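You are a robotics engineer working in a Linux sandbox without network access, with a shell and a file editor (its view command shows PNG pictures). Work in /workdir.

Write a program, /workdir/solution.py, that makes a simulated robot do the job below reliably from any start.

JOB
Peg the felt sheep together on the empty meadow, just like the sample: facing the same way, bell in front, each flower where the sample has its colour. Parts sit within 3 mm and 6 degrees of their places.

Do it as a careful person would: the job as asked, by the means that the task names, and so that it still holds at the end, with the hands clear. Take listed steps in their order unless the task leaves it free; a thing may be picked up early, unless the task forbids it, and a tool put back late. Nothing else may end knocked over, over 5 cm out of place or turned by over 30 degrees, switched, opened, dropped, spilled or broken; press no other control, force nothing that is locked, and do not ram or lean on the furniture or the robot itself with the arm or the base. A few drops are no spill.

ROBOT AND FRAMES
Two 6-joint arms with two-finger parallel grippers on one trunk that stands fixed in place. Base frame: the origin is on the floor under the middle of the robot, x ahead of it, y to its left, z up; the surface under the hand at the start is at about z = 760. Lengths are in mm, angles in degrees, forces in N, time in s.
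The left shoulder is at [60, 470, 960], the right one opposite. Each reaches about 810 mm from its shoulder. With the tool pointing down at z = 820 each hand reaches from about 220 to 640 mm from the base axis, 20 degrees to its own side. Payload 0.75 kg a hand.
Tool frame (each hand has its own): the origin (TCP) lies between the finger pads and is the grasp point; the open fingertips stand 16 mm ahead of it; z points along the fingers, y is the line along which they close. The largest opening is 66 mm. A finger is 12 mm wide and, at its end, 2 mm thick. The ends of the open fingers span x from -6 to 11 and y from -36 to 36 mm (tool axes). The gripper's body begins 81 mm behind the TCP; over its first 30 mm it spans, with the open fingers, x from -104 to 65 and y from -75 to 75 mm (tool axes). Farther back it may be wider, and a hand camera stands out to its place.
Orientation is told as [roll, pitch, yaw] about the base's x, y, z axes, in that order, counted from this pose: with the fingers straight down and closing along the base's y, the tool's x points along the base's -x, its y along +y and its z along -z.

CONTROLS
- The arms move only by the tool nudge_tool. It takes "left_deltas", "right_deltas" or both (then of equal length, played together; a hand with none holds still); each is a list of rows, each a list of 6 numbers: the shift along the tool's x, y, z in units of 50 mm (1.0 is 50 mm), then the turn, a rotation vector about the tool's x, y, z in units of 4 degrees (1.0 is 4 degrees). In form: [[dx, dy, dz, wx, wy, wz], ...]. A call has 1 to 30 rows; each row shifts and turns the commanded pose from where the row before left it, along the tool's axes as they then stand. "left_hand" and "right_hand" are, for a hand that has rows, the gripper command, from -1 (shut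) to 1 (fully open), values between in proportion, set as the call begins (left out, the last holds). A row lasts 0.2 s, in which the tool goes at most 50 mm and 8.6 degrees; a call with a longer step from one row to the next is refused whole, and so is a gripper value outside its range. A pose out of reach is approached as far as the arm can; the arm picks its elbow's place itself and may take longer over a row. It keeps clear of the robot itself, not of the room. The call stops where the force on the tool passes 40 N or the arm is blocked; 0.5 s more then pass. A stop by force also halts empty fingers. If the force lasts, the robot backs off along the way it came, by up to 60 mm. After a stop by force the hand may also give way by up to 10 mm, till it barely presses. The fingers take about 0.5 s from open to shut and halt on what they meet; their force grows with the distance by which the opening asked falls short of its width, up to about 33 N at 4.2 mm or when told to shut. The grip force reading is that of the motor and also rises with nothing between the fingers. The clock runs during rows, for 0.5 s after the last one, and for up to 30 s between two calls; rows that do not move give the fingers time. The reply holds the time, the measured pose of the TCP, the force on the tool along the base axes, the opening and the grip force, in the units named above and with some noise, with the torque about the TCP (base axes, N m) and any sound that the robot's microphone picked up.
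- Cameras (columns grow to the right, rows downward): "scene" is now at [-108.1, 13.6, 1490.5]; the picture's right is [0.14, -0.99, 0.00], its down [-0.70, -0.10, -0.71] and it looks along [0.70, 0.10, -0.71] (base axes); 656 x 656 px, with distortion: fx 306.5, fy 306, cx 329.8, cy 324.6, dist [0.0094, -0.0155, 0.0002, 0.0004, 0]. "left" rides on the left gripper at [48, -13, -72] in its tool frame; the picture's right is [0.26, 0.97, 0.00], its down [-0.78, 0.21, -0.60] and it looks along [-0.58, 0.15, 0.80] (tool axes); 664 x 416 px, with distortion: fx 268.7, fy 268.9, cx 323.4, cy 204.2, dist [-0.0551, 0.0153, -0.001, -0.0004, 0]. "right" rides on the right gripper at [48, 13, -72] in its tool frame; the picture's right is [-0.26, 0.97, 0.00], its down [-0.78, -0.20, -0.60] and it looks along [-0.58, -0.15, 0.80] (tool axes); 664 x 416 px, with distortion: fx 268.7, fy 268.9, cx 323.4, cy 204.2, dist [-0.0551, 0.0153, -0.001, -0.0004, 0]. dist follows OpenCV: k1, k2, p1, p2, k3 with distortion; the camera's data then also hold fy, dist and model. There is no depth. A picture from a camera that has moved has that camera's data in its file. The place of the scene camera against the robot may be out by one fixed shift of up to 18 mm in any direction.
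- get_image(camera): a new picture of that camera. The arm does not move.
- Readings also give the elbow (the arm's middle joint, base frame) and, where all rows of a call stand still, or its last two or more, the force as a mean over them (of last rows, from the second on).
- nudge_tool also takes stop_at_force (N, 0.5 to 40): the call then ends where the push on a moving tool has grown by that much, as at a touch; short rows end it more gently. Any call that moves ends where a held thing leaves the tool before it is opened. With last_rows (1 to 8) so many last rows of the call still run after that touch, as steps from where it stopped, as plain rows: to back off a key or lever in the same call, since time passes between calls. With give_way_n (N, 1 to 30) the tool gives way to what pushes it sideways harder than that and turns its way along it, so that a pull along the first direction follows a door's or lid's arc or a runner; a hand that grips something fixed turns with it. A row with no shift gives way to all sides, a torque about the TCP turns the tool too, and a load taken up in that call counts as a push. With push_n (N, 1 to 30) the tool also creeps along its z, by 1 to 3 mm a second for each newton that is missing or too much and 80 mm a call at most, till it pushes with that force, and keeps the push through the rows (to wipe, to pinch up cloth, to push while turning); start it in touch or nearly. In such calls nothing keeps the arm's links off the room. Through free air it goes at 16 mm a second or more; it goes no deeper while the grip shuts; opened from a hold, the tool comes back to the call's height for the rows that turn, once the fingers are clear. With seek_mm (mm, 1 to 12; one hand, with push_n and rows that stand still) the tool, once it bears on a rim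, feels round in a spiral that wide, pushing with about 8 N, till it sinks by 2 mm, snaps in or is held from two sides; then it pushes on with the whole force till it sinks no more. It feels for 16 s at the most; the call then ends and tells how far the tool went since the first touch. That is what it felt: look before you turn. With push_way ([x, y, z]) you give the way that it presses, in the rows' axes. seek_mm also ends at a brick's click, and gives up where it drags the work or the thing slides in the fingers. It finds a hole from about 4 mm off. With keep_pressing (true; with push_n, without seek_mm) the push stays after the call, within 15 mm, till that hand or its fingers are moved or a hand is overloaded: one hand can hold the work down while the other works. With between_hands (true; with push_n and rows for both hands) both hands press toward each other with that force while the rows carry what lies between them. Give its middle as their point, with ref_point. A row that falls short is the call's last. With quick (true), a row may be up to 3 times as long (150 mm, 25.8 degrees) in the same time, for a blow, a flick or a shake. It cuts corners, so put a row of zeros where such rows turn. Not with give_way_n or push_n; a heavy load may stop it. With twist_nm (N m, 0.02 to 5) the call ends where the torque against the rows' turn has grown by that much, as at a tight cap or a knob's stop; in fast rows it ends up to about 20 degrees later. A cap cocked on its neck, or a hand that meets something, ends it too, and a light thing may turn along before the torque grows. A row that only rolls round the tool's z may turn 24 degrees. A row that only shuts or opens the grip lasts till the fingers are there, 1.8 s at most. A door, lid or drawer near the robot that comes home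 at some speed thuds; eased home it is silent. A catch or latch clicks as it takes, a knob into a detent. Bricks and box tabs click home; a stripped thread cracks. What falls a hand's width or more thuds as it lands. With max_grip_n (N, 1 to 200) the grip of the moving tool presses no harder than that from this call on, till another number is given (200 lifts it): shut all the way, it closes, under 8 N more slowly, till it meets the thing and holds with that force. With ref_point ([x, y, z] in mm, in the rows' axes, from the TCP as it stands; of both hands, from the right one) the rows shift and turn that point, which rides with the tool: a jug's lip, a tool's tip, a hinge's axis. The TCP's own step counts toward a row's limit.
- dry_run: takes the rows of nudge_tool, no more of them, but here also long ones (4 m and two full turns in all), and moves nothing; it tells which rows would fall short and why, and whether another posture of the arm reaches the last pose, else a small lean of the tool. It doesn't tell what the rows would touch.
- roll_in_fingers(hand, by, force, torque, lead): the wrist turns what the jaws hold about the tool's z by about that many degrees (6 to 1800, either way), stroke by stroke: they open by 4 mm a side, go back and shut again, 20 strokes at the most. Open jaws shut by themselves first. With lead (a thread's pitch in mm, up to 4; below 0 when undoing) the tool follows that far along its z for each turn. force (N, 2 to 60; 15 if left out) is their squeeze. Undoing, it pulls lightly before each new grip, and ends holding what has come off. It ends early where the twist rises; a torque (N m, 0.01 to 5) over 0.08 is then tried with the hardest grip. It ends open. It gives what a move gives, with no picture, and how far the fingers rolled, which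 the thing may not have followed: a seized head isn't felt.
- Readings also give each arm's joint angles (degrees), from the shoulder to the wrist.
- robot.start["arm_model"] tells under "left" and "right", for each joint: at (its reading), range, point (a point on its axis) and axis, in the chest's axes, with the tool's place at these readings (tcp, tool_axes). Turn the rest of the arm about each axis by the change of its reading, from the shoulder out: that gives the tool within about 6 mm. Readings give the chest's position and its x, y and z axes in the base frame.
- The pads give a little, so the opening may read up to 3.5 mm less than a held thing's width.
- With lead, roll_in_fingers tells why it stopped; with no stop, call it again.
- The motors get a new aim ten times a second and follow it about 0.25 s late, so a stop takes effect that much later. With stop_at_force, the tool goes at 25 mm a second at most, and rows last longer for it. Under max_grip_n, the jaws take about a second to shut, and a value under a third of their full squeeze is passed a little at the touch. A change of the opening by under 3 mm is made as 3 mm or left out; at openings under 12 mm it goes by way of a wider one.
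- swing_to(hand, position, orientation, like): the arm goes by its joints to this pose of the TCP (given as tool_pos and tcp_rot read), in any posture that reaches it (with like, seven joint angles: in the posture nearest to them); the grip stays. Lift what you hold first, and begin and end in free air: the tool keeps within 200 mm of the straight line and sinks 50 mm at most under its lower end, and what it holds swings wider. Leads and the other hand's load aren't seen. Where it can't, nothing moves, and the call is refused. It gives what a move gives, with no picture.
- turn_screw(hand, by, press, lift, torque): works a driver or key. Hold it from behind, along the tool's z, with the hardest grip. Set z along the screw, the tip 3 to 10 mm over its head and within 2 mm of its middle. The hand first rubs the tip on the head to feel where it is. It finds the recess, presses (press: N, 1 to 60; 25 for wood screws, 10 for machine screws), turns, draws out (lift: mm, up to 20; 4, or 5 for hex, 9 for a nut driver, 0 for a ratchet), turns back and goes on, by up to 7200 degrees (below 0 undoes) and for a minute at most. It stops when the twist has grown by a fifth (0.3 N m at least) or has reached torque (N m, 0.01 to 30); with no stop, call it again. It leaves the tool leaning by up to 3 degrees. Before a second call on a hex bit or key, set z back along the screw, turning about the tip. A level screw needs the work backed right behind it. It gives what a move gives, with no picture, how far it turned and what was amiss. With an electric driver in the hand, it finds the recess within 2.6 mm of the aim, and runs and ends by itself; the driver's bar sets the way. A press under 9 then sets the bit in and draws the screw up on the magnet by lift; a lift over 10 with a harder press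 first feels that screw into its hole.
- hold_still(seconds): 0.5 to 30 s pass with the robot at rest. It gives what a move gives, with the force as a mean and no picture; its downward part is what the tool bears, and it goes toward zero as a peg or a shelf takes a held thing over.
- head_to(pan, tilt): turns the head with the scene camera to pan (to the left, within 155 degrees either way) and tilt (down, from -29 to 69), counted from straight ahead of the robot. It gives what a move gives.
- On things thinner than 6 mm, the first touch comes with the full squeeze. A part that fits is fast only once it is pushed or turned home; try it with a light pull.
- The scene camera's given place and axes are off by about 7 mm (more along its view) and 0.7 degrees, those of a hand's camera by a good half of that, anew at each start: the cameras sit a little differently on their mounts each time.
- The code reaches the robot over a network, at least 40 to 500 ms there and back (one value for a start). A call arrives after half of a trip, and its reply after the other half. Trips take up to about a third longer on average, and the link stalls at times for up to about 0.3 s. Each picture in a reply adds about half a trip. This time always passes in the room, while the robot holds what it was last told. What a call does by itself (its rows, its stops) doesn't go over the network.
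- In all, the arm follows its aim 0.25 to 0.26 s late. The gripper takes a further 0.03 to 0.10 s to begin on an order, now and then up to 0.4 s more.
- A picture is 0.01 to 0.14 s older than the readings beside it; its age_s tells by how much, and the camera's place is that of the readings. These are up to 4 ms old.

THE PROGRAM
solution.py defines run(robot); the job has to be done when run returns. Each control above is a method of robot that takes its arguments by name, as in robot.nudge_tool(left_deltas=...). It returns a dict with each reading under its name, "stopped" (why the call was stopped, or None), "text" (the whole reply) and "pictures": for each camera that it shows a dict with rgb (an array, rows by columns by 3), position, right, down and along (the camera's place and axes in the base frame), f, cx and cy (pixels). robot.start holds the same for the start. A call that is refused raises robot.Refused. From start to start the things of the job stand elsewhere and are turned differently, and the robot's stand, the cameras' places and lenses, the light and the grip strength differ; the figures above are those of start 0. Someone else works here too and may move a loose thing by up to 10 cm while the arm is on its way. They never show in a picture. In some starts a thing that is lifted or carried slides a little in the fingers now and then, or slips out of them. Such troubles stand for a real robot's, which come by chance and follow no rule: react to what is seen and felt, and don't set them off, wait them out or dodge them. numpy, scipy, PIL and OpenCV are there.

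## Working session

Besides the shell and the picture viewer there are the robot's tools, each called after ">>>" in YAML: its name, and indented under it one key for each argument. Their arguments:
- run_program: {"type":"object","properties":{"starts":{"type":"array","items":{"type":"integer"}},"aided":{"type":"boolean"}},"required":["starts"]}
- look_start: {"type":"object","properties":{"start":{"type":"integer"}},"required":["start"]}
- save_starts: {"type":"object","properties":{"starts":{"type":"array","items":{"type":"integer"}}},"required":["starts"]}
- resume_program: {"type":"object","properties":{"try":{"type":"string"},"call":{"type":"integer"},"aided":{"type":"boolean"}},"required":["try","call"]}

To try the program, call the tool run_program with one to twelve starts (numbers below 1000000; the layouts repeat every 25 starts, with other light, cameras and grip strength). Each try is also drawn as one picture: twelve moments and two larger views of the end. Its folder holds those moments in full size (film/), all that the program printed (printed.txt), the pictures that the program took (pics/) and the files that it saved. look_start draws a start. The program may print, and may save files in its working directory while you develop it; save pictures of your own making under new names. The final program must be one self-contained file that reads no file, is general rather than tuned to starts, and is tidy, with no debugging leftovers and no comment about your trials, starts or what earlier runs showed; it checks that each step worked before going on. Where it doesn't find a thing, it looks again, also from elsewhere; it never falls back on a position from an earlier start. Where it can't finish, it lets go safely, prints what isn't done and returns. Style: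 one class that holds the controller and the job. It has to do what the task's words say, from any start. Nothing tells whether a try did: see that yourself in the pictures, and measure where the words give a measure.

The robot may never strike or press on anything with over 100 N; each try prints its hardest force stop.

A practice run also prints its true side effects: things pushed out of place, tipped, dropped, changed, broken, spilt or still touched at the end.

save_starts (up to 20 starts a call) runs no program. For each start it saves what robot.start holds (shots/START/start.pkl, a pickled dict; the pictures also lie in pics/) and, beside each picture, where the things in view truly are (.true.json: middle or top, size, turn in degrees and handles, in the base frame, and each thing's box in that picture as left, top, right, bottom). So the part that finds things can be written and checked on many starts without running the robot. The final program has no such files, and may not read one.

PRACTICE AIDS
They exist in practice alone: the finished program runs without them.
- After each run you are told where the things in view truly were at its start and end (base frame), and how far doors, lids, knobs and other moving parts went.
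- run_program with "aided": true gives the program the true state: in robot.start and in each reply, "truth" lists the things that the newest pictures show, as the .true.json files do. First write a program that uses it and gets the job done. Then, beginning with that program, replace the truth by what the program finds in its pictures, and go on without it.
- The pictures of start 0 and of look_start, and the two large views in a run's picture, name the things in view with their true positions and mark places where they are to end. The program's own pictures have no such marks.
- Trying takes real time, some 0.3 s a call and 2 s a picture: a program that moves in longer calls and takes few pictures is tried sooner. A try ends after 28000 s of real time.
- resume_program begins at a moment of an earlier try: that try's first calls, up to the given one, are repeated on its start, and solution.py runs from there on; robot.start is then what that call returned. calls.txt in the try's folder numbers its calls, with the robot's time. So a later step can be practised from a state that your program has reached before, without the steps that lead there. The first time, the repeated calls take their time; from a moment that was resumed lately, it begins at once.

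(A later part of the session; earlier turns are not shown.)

View /workdir/v_a.png

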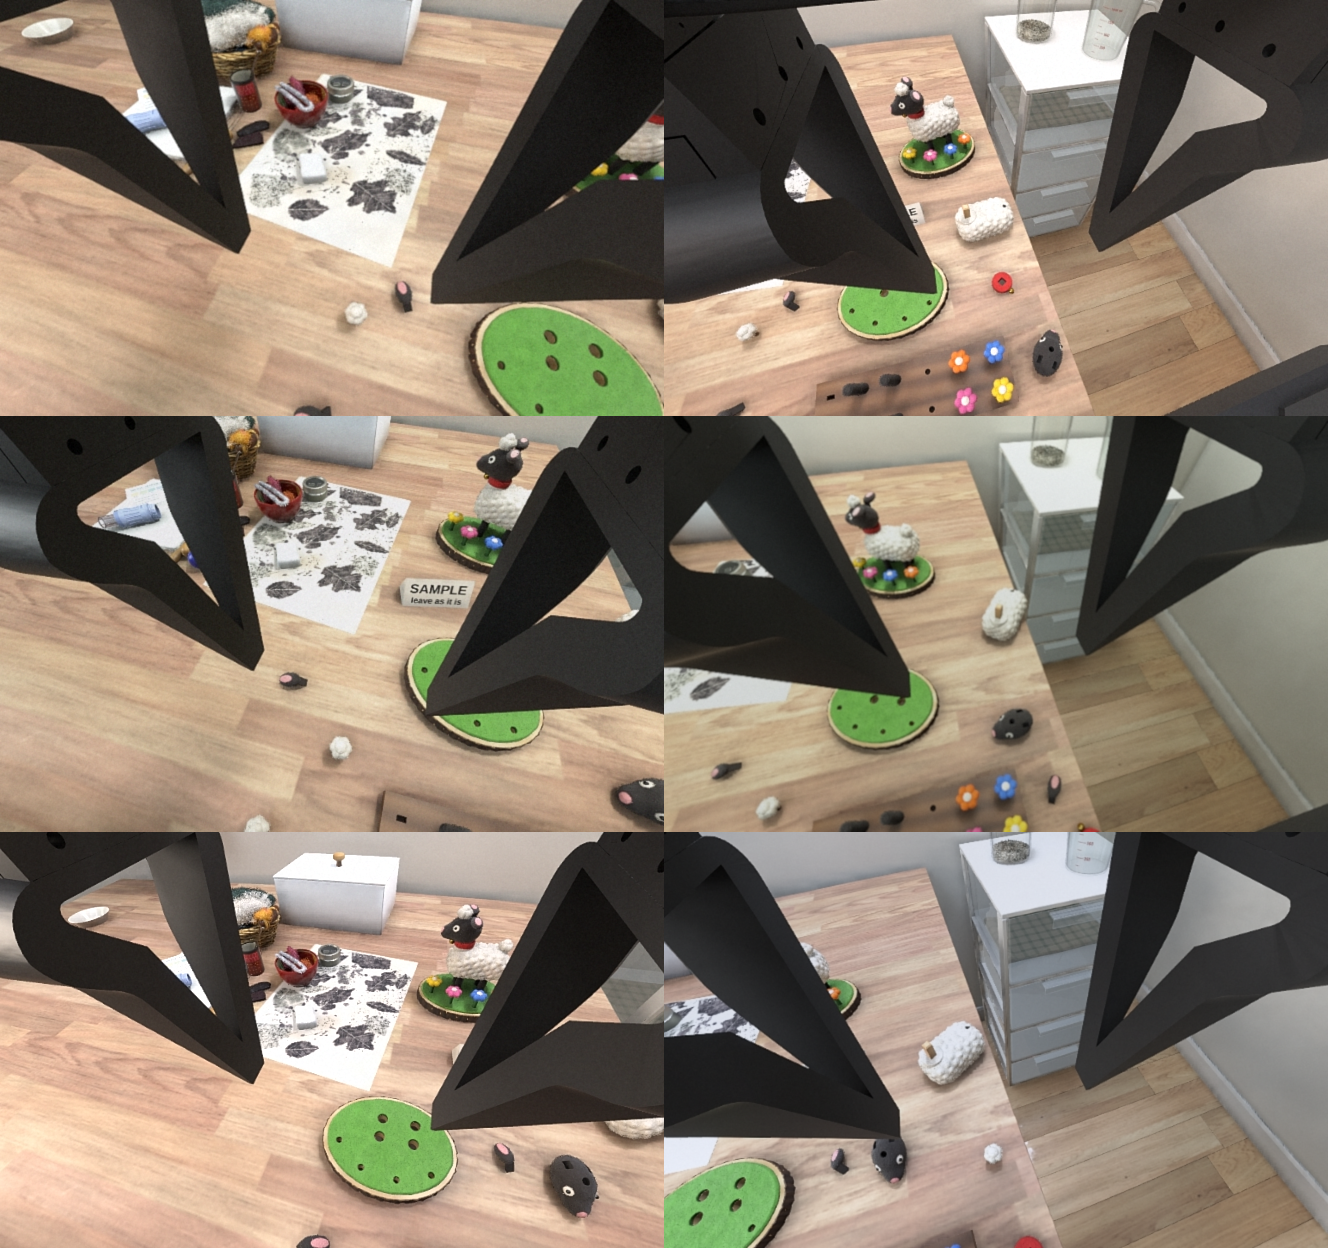

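View /workdir/v_b.png

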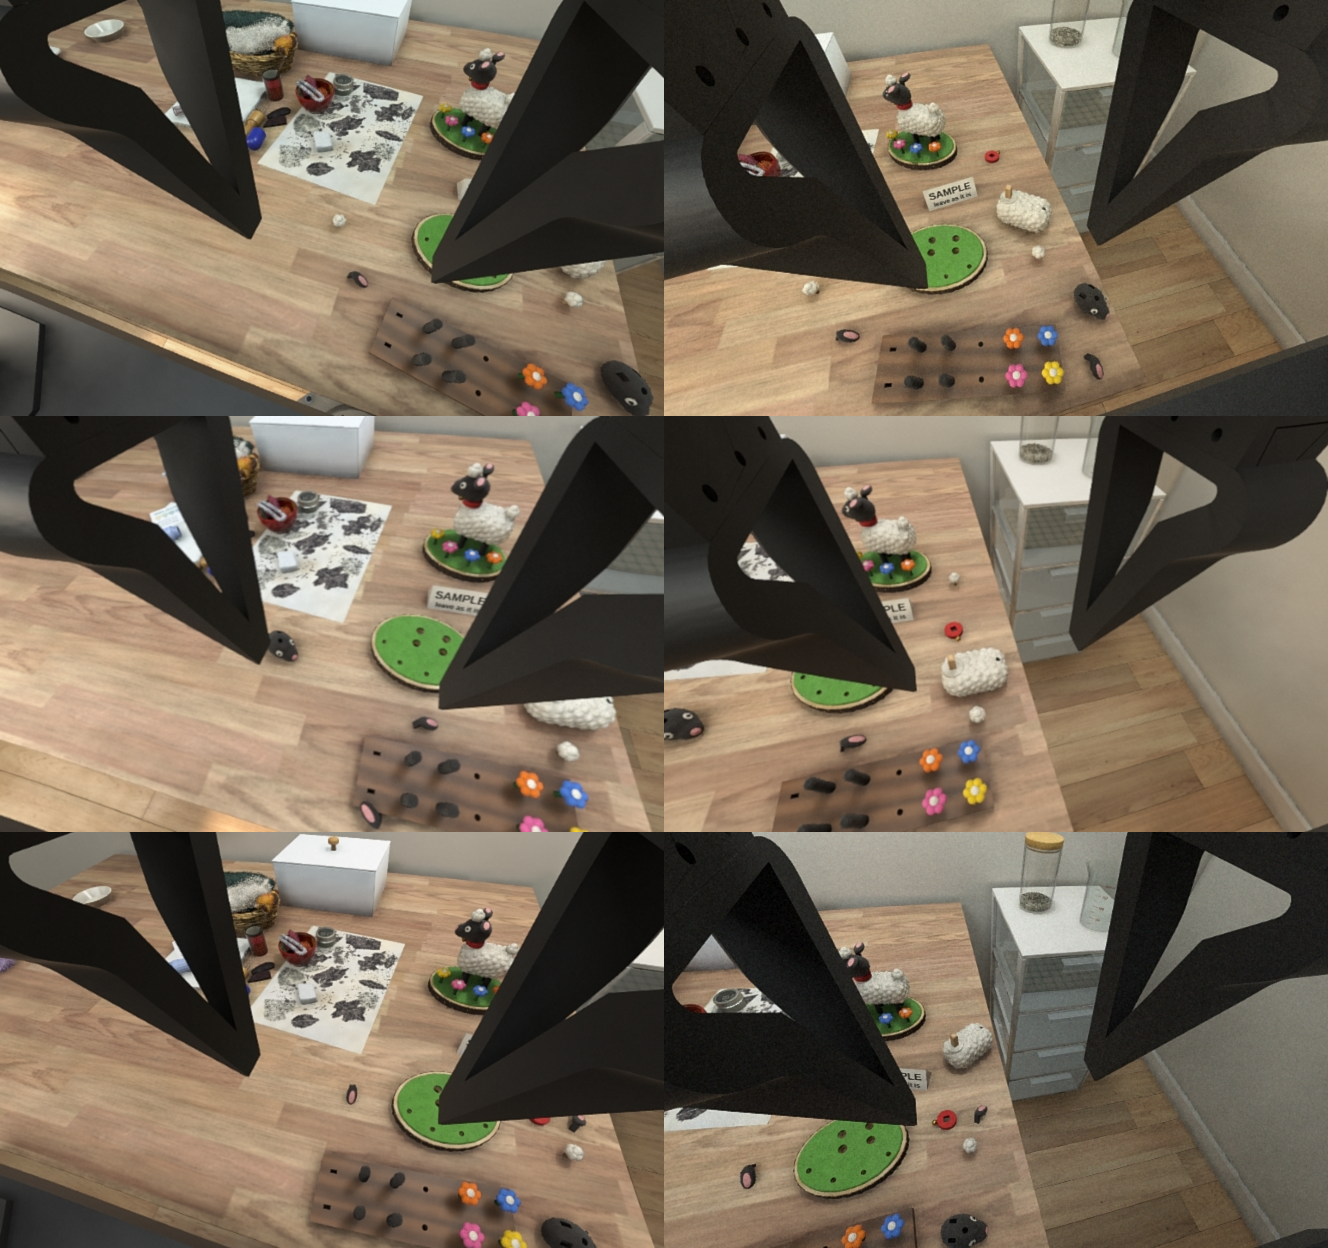

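```bash
mkdir -p /workdir/dev; cd /workdir; cat > dev/base0.py <<'E'
import numpy as np, pickle, time
from scipy.spatial.transform import Rotation as Rot
R0=np.diag([-1.,1,-1])
def rpy(a): return Rot.from_euler('xyz',a,degrees=True).as_matrix()@R0
def to_rpy(R): return Rot.from_matrix(R@R0).as_euler('xyz',degrees=True)
class B:
    def __init__(s,robot):
        s.r=robot; s.last=robot.start; s.log=[]
        s.cmd={h:s.pose(h) for h in('left','right')}
    def pose(s,h): return np.array(s.last[h+'_tool_pos']),rpy(s.last[h+'_tcp_rot'])
    def rec(s,tag,r):
        s.last=r; s.log.append((tag,r)); return r
    def rows(s,h,p,R,step=30,ang=7):
        p0,Ra=s.cmd[h]
        rv=Rot.from_matrix(Ra.T@R).as_rotvec()
        n=int(max(1,np.ceil(np.linalg.norm(p-p0)/step),np.ceil(np.degrees(np.linalg.norm(rv))/ang)))
        rows=[];Rc=Ra
        for i in range(n):
            rows.append(list(Rc.T@(p-p0)/n/50)+list(np.degrees(rv)/n/4))
            Rc=Rc@Rot.from_rotvec(rv/n).as_matrix()
        return [[float(x) for x in r] for r in rows]
    def move(s,h,p,R,step=30,ang=7,grip=None,**kw):
        p=np.array(p,float)
        rows=s.rows(h,p,R,step,ang)
        if grip is not None: kw[h+'_hand']=grip
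        for i in range(0,len(rows),30):
            r=s.rec('move',s.r.nudge_tool(**{h+'_deltas':rows[i:i+30]},**kw))
        s.cmd[h]=(p,R)
        pm,Rm=s.pose(h)
        print(h,'t',r['t'],'cmd',p.round(1),to_rpy(R).round(1),'err',(pm-p).round(1),np.degrees(Rot.from_matrix(Rm@R.T).as_rotvec()).round(1),'F',r[h+'_force'],r['stopped'],list(r.get('pictures',{})))
        return r
    def pic(s,c,tag=''):
        r=s.r.get_image(camera=c); s.log.append(('pic '+tag,r)); return r
    def save(s): pickle.dump(s.log,open('log.pkl','wb'))
E
cat > dev/e1.py <<'E'
def run(robot):
    b=B(robot)
    tr=robot.start['truth']
    print(tr)
    try:
        r=b.move('left',[300,330,1050],rpy([0,0,0]))
        print(r['text']); print({k:v for k,v in r.items() if k not in('text','pictures')})
        r=b.move('right',[330,-330,1050],rpy([0,0,0]))
        r=b.pic('scene'); print(r['text']); print(r.keys())
        for p,o in [([400,-42,900],[0,0,0]),([400,-42,830],[0,0,0]),([494,-195,880],[0,0,0]),([387,-197,810],[0,0,0]),([387,-197,860],[0,0,0]),([284,-226,830],[0,0,0]),([284,-226,830],[0,0,60]),([284,-226,900],[0,0,0]),([284,-130,840],[0,0,0]),([284,-130,900],[0,0,0]),([450,-130,1000],[0,0,0]),([550,-130,980],[0,-20,0]),([560,-130,900],[0,-30,0])]:
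            b.move('right',p,rpy(o)); b.pic('right')
        b.move('right',[330,-330,1050],rpy([0,0,0]))
        for p,o in [([444,101,850],[0,0,0]),([444,101,800],[0,0,0]),([444,101,800],[0,0,-60]),([410,144,820],[0,0,0]),([322,159,800],[0,0,0]),([322,159,900],[0,0,0])]:
            b.move('left',p,rpy(o)); b.pic('left')
    finally:
        b.save()
E
cat dev/base0.py dev/e1.py > solution.py
```

```text
(no output)
```

>>> run_program:
  starts: [5]
  aided: true

```text
start 5: the program ran to its end; ended at 41 s after 42 calls; force stops 0; side effects: none; picture: runs/004_start5/film.png
truly, at the start (base frame, mm): green meadow base middle [412.0, -42.0, 770.0], turned -92.0 degrees; black sheep leg middle [267.0, 3.0, 792.0], turned -92.0 degrees; black sheep leg middle [307.0, 2.0, 792.0], turned -92.0 degrees; black sheep leg middle [266.0, -35.0, 792.0], turned -92.0 degrees; black sheep leg middle [305.0, -36.0, 792.0], turned -92.0 degrees; yellow felt flower middle [262.0, -157.0, 785.0], turned -92.0 degrees; pink felt flower middle [263.0, -115.0, 785.0], turned -92.0 degrees; blue felt flower middle [302.0, -158.0, 785.0], turned -92.0 degrees; orange felt flower middle [303.0, -116.0, 785.0], turned -92.0 degrees; woolly sheep body middle [494.0, -195.0, 796.0], turned -86.0 degrees; red bell collar middle [387.0, -197.0, 764.0], turned 32.0 degrees; black sheep head middle [284.0, -226.0, 777.0], turned 142.0 degrees; black sheep ear middle [444.0, 101.0, 764.0], turned -64.0 degrees; black sheep ear middle [322.0, 159.0, 764.0], turned 24.0 degrees; cream wool tuft middle [410.0, 144.0, 774.0], turned 94.0 degrees; cream wool tuft middle [287.0, 89.0, 774.0], turned -75.0 degrees
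truly, at the end (base frame, mm): green meadow base middle [412.0, -42.0, 770.0], turned -92.0 degrees; black sheep leg middle [267.0, 3.0, 792.0], turned -92.0 degrees; black sheep leg middle [307.0, 2.0, 792.0], turned -92.0 degrees; black sheep leg middle [266.0, -35.0, 792.0], turned -92.0 degrees; black sheep leg middle [305.0, -36.0, 792.0], turned -92.0 degrees; yellow felt flower middle [262.0, -157.0, 785.0], turned -92.0 degrees; pink felt flower middle [263.0, -115.0, 785.0], turned -92.0 degrees; blue felt flower middle [302.0, -158.0, 785.0], turned -92.0 degrees; orange felt flower middle [303.0, -116.0, 785.0], turned -92.0 degrees; woolly sheep body middle [494.0, -195.0, 796.0], turned -86.0 degrees; red bell collar middle [387.0, -197.0, 764.0], turned 32.0 degrees; black sheep head middle [284.0, -226.0, 777.0], turned 142.0 degrees; black sheep ear middle [444.0, 101.0, 764.0], turned -64.0 degrees; black sheep ear middle [322.0, 159.0, 764.0], turned 24.0 degrees; cream wool tuft middle [410.0, 144.0, 774.0], turned 94.0 degrees; cream wool tuft middle [287.0, 89.0, 774.0], turned -75.0 degrees
.0], 'yaw': -75.0, 'tilt': 0, 'foot_top_z': [760.0, 789.0]}]}
right t 3.9 cmd [ 330. -330. 1050.] [0. 0. 0.] err [ 0.9  2.8 -2. ] [ 0.   0.3 -0.1] F [2.0, 1.0, 0.4] None []
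taken
dict_keys(['stopped', 'text', 'taken', 'truth', 'pictures'])
right t 7.0 cmd [400. -42. 900.] [0. 0. 0.] err [ 0.  -1.4  0.5] [-0.2  0.2  0. ] F [-2.2, -4.1, -0.6] None []
right t 8.2 cmd [400. -42. 830.] [0. 0. 0.] err [2.9 2.4 3. ] [ 0.3 -0.2  0. ] F [1.2, 0.0, 0.4] None []
right t 10.2 cmd [ 494. -195.  880.] [0. 0. 0.] err [ -1.7   2.2 -11.8] [-0.4  0.9 -0.3] F [3.6, 2.5, -1.1] None []
right t 11.9 cmd [ 387. -197.  810.] [0. 0. 0.] err [ 1.1  0.4 -3.3] [-0.3  0.7  0. ] F [2.4, 1.0, -0.7] None []
right t 12.9 cmd [ 387. -197.  860.] [0. 0. 0.] err [-2.3 -2.5 -8.2] [-0.6  1.  -0.1] F [-0.1, -0.4, -1.3] None []
right t 14.4 cmd [ 284. -226.  830.] [0. 0. 0.] err [ 1.2 -0.1 -1.3] [-0.1  0.3 -0.1] F [2.1, 1.7, -1.6] None []
right t 16.8 cmd [ 284. -226.  830.] [ 0.  0. 60.] err [ 0.3 -0.9 -1.2] [-0.1  0.2 -0.4] F [-0.6, -0.1, -0.4] None []
right t 19.2 cmd [ 284. -226.  900.] [0. 0. 0.] err [-1.8 -2.6 -4.9] [-0.6  0.6  0.4] F [1.0, 0.2, -2.2] None []
right t 20.7 cmd [ 284. -130.  840.] [0. 0. 0.] err [ 0.4 -3.7 -0.5] [-0.2  0.1 -0.1] F [-1.5, -2.2, 0.9] None []
right t 21.7 cmd [ 284. -130.  900.] [0. 0. 0.] err [-0.4 -3.5 -8.3] [-0.9  0.6 -0.2] F [0.3, -0.8, -1.3] None []
right t 23.7 cmd [ 450. -130. 1000.] [0. 0. 0.] err [-3.4  0.5 -0.5] [-0.1  0.3 -0.2] F [-3.1, -2.5, -1.1] None []
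right t 25.2 cmd [ 550. -130.  980.] [  0. -20.   0.] err [-5.7  2.5 -2.2] [-0.   1.   0.1] F [-4.5, -3.7, -1.4] None []
right t 26.4 cmd [ 560. -130.  900.] [  0. -30.   0.] err [  0.7  -0.3 -11.2] [-0.3  1.3 -0. ] F [3.7, 3.0, -0.2] None []
right t 29.4 cmd [ 330. -330. 1050.] [0. 0. 0.] err [ 2.1  0.8 -0.4] [ 0.5 -0.1  0.1] F [1.1, 0.7, 1.5] None []
left t 32.4 cmd [444. 101. 850.] [0. 0. 0.] err [-0.3  2.5  0.5] [ 0.   0.4 -0.1] F [-2.7, 2.8, -0.6] None []
left t 33.4 cmd [444. 101. 800.] [0. 0. 0.] err [ 3.  -0.5  4.8] [-0.4 -0.1 -0. ] F [0.4, -0.7, 1.0] None []
left t 35.9 cmd [444. 101. 800.] [  0.   0. -60.] err [1.9 1.2 1.3] [0.  0.1 1. ] F [-2.5, 2.5, 0.5] None []
left t 38.3 cmd [410. 144. 820.] [0. 0. 0.] err [-0.6 -1.8 -7. ] [ 0.5  0.8 -0.8] F [1.9, -3.1, -0.8] None []
left t 39.7 cmd [322. 159. 800.] [0. 0. 0.] err [ 2.4  1.2 -4.4] [ 0.4  0.3 -0.1] F [2.7, -2.2, -2.2] None []
left t 41.1 cmd [322. 159. 900.] [0. 0. 0.] err [-0.5  4.5 -8.4] [ 0.8  0.6 -0. ] F [0.5, -0.2, -1.5] None []
```

```bash
cd /workdir; ls -R runs/004_start5 | head -80; cat runs/004_start5/calls.txt | head; cut -c1-1500 runs/004_start5/printed.txt | head -40; cat > dev/mont.py <<'E'
import sys,pickle,numpy as np,cv2
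from PIL import Image
def pics(run):
    L=pickle.load(open(f'{run}/log.pkl','rb'))
    return [(t,r) for t,r in L if t.startswith('pic')]
def sheet(ims,out,cols=2,scale=1):
    h=max(i.shape[0] for i in ims);w=max(i.shape[1] for i in ims)
    ims=[np.pad(i,((0,h-i.shape[0]),(0,w-i.shape[1]),(0,0))) for i in ims]
    while len(ims)%cols: ims.append(np.zeros_like(ims[0]))
    im=np.vstack([np.hstack(ims[i:i+cols]) for i in range(0,len(ims),cols)])
    if scale!=1: im=cv2.resize(im,None,fx=scale,fy=scale,interpolation=cv2.INTER_CUBIC if scale>1 else cv2.INTER_AREA)
    Image.fromarray(im).save(out)
if __name__=='__main__':
    P=pics(sys.argv[1]); idx=eval(sys.argv[2]); ims=[]
    for i in idx:
        t,r=P[i]; (c,p),=r['pictures'].items()
        im=p['rgb'] if c=='scene' else p['rgb'][::-1,::-1]
        im=im.copy(); cv2.putText(im,f'{i} {t[4:]}',(5,20),0,0.6,(255,255,0),2); ims.append(im)
    sheet(ims,sys.argv[3],int(sys.argv[4]) if len(sys.argv)>4 else 2,float(sys.argv[5]) if len(sys.argv)>5 else 1)
E
python3 dev/mont.py runs/004_start5 "range(1,7)" v_a.png 2 1.3;python3 dev/mont.py runs/004_start5 "range(7,14)" v_b.png 2 1.2;python3 dev/mont.py runs/004_start5 "range(14,20)" v_c.png 2 1.3
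```

```text
runs/004_start5:
calls.txt
film
film.png
log.pkl
pics
printed.txt
solution.py

runs/004_start5/film:
00_0s.png
01_4s.png
02_4s.png
03_10s.png
04_17s.png
05_24s.png
06_24s.png
07_29s.png
08_36s.png
09_41s.png
10_41s.png
11_41s.png

runs/004_start5/pics:
000_left.json
000_left.png
000_right.json
000_right.png
000_scene.json
000_scene.png
003_scene.json
003_scene.png
005_right.json
005_right.png
007_right.json
007_right.png
010_right.json
010_right.png
012_right.json
012_right.png
014_right.json
014_right.png
016_right.json
016_right.png
019_right.json
019_right.png
021_right.json
021_right.png
023_right.json
023_right.png
025_right.json
025_right.png
028_right.json
028_right.png
030_right.json
030_right.png
032_right.json
032_right.png
036_left.json
036_left.png
038_left.json
038_left.png
041_left.json
041_left.png
043_left.json
043_left.png
045_left.json
045_left.png
048_left.json
048_left.png
1 2.2 s nudge_tool
2 3.9 s nudge_tool
3 4.0 s get_image
4 7.0 s nudge_tool
5 7.0 s get_image
6 8.2 s nudge_tool
7 8.2 s get_image
8 10.2 s nudge_tool
9 10.3 s get_image
10 11.9 s nudge_tool
[{'name': 'green meadow base', 'centre': [412.0, -42.0, 770.0], 'size': [150.0, 114.0, 20.0], 'yaw': -92.0, 'tilt': 0, 'foot_top_z': [760.0, 780.0]}, {'name': 'black sheep leg', 'centre': [267.0, 3.0, 792.0], 'size': [11.0, 11.0, 56.0], 'yaw': -92.0, 'tilt': 0, 'foot_top_z': [764.0, 820.0]}, {'name': 'black sheep leg', 'centre': [307.0, 2.0, 792.0], 'size': [11.0, 11.0, 56.0], 'yaw': -92.0, 'tilt': 0, 'foot_top_z': [764.0, 820.0]}, {'name': 'black sheep leg', 'centre': [266.0, -35.0, 792.0], 'size': [11.0, 11.0, 56.0], 'yaw': -92.0, 'tilt': 0, 'foot_top_z': [764.0, 820.0]}, {'name': 'black sheep leg', 'centre': [305.0, -36.0, 792.0], 'size': [11.0, 11.0, 56.0], 'yaw': -92.0, 'tilt':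 0, 'foot_top_z': [764.0, 820.0]}, {'name': 'yellow felt flower', 'centre': [262.0, -157.0, 785.0], 'size': [23.0, 23.0, 43.0], 'yaw': -92.0, 'tilt': 0, 'foot_top_z': [764.0, 807.0]}, {'name': 'pink felt flower', 'centre': [263.0, -115.0, 785.0], 'size': [23.0, 23.0, 43.0], 'yaw': -92.0, 'tilt': 0, 'foot_top_z': [764.0, 807.0]}, {'name': 'blue felt flower', 'centre': [302.0, -158.0, 785.0], 'size': [23.0, 23.0, 43.0], 'yaw': -92.0, 'tilt': 0, 'foot_top_z': [764.0, 807.0]}, {'name': 'orange felt flower', 'centre': [303.0, -116.0, 785.0], 'size': [23.0, 23.0, 43.0], 'yaw': -92.0, 'tilt': 0, 'foot_top_z': [764.0, 807.0]}, {'name': 'woolly sheep body', 'centre': [494.0, -195.0, 796.0], 'size': [90.0, 56.0, 72.0], 'yaw': -86.0, 'tilt': 0, 'foot_top_z': [760.0, 832.0]}, {'name': 'red bell collar', 'centr
left t 2.2 cmd [ 300.  330. 1050.] [0. 0. 0.] err [ 0.  -3.   1.1] [-0.3  0.1  0.2] F [2.0, -0.7, 1.2] None []
t: 2.2
left_tool_pos: [300.0, 327.0, 1051.1]
left_tcp_rot: [-0.3, 0.1, 0.2]
left_force: [2.0, -0.7, 1.2]
left_torque: [-0.01, -0.05, 0.06]
left_gripper_width: 66.0
left_grip_force: 0.1
left_joint angles: [30.5, -15.1, 0.0, 107.8, 0.4, 87.2, 30.7]
left_elbow: [42.0, 480.0, 1264.9]
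right_tool_pos: [316.1, -159.1, 1072.3]
right_tcp_rot: [-1.0, 0.7, 0.2]
right_force: [-0.7, -1.1, -0.3]
right_torque: [0.01, -0.02, 0.01]
right_gripper_width: 66.0
right_grip_force: 0.0
right_joint angles: [50.6, 9.5, 0.0, 75.5, -0.1, 96.2, 50.3]
right_elbow: [129.2, -385.9, 1245.9]
left joints allow a turn about the tool's z of: [200.0, -140.0]
chest position: [-0.1, -0.0, 960.1]
chest axes: [[1.0, 0.0, 0.0], [0.0, 1.0, 0.0], [0.0, 0.0, 1.0]]
head pan, tilt: [-7.6, 46.4]
{'stopped': None, 't': 2.2, 'left_tool_pos': [300.0, 327.0, 1051.1], 'left_tcp_rot': [-0.3, 0.1, 0.2], 'left_force': [2.0, -0.7, 1.2], 'left_torque': [-0.01, -0.05, 0.06], 'left_gripper_width': 66.0, 'left_grip_force': 0.1, 'left_joint angles': [30.5, -15.1, 0.0, 107.8, 0.4, 87.2, 30.7], 'left_elbow': [42.0, 480.0, 1264.9], 'right_tool_pos': [316.1, -159.1, 1072.3], 'right_tcp_rot': [-1.0, 0.7, 0.2], 'right_force': [-0.7, -1.1, -0.3], 'right_torque': [0.01, -0.02, 0.01], 'right_gripper_width': 66.0, 'right_grip_force': 0.0, 'right_joint angles': [50.6, 9.5, 0.0, 75.5, -0.1, 96.2, 50.3], 'right_elbow': [129.2, -385.9, 1245.9], "left joints allow a turn about the tool's z of": [200.0, -140.0], 'chest position': [-0.1, -0.0, 960.1], 'chest axes': [[1.0, 0.0, 0.0], [0.0, 1.0, 0.0], [0.0, 0.0, 1.0]], 'head pan, tilt': [-7.6, 46.4], 'truth': [{'name': 'green meadow base', 'centre': [412.0, -42.0, 770.0], 'size': [150.0, 114.0, 20.0], 'yaw': -92.0, 'tilt': 0, 'foot_top_z': [760.0, 780.0]}, {'name': 'black sheep leg', 'centre': [267.0, 3.0, 792.0], 'size': [11.0, 11.0, 56.0], 'yaw': -92.0, 'tilt': 0, 'foot_top_z': [764.0, 820.0]}, {'name': 'black sheep leg', 'centre': [307.0, 2.0, 792.0], 'size': [11.0, 11.0, 56.0], 'yaw': -92.0, 'tilt': 0, 'foot_top_z': [764.0, 820.0]}, {'name': 'black sheep leg', 'centre': [266.0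, -35.0, 792.0], 'size': [11.0, 11.0, 56.0], 'yaw': -92.0, 'tilt': 0, 'foot_top_z': [764.0, 820.0]}, {'name': 'black sheep leg', 'centre': [305.0, -36.0, 792.0], 'size': [1
right t 3.9 cmd [ 330. -330. 1050.] [0. 0. 0.] err [ 0.9  2.8 -2. ] [ 0.   0.3 -0.1] F [2.0, 1.0, 0.4] None []
taken
dict_keys(['stopped', 'text', 'taken', 'truth', 'pictures'])
right t 7.0 cmd [400. -42. 900.] [0. 0. 0.] err [ 0.  -1.4  0.5] [-0.2  0.2  0. ] F [-2.2, -4.1, -0.6] None []
right t 8.2 cmd [400. -42. 830.] [0. 0. 0.] err [2.9 2.4 3. ] [ 0.3 -0.2  0. ] F [1.2, 0.0, 0.4] None []
right t 10.2 cmd [ 494. -195.  880.] [0. 0. 0.] err [ -1.7   2.2 -11.8] [-0.4  0.9 -0.3] F [3.6, 2.5, -1.1] None []
right t 11.9 cmd [ 387. -197.  810.] [0. 0. 0.] err [ 1.1  0.4 -3.3] [-0.3  0.7  0. ] F [2.4, 1.0, -0.7] None []
right t 12.9 cmd [ 387. -197.  860.] [0. 0. 0.] err [-2.3 -2.5 -8.2] [-0.6  1.  -0.1] F [-0.1, -0.4, -1.3] None []
right t 14.4 cmd [ 284. -226.  830.] [0. 0. 0.] err [ 1.2 -0.1 -1.3] [-0.1  0.3 -0.1] F [2.1, 1.7, -1.6] None []
right t 16.8 cmd [ 284. -226.  830.] [ 0.  0. 60.] err [ 0.3 -0.9 -1.2] [-0.1  0.2 -0.4] F [-0.6, -0.1, -0.4] None []
right t 19.2 cmd [ 284. -226.  900.] [0. 0. 0.] err [-1.8 -2.6 -4.9] [-0.6  0.6  0.4] F [1.0, 0.2, -2.2] None []
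right t 20.7 cmd [ 284. -130.  840.] [0. 0. 0.] err [ 0.4 -3.7 -0.5] [-0.2  0.1 -0.1] F [-1.5, -2.2, 0.9] None []
right t 21.7 cmd [ 284. -130.  900.] [0. 0. 0.] err [-0.4 -3.5 -8.3] [-0.9  0.6 -0.2] F [0.3, -0.8, -1.3] None []
right t 23.7 cmd [ 450. -130. 1000.] [0. 0. 0.] err [-3.4  0.5 -0.5] [-0.1  0.3 -0.2] F [-3.1, -2.5, -1.1] None []
right t 25.2 cmd [ 550. -130.  980.] [  0. -20.   0.] err [-5.7  2.5 -2.2] [-0.   1.   0.1] F [-4.5, -3.7, -1.4] None []
right t 26.4 cmd [ 560. -130.  900.] [  0. -30.   0.] err [  0.7  -0.3 -11.2] [-0.3  1.3 -0. ] F [3.7, 3.0, -0.2] None []
```

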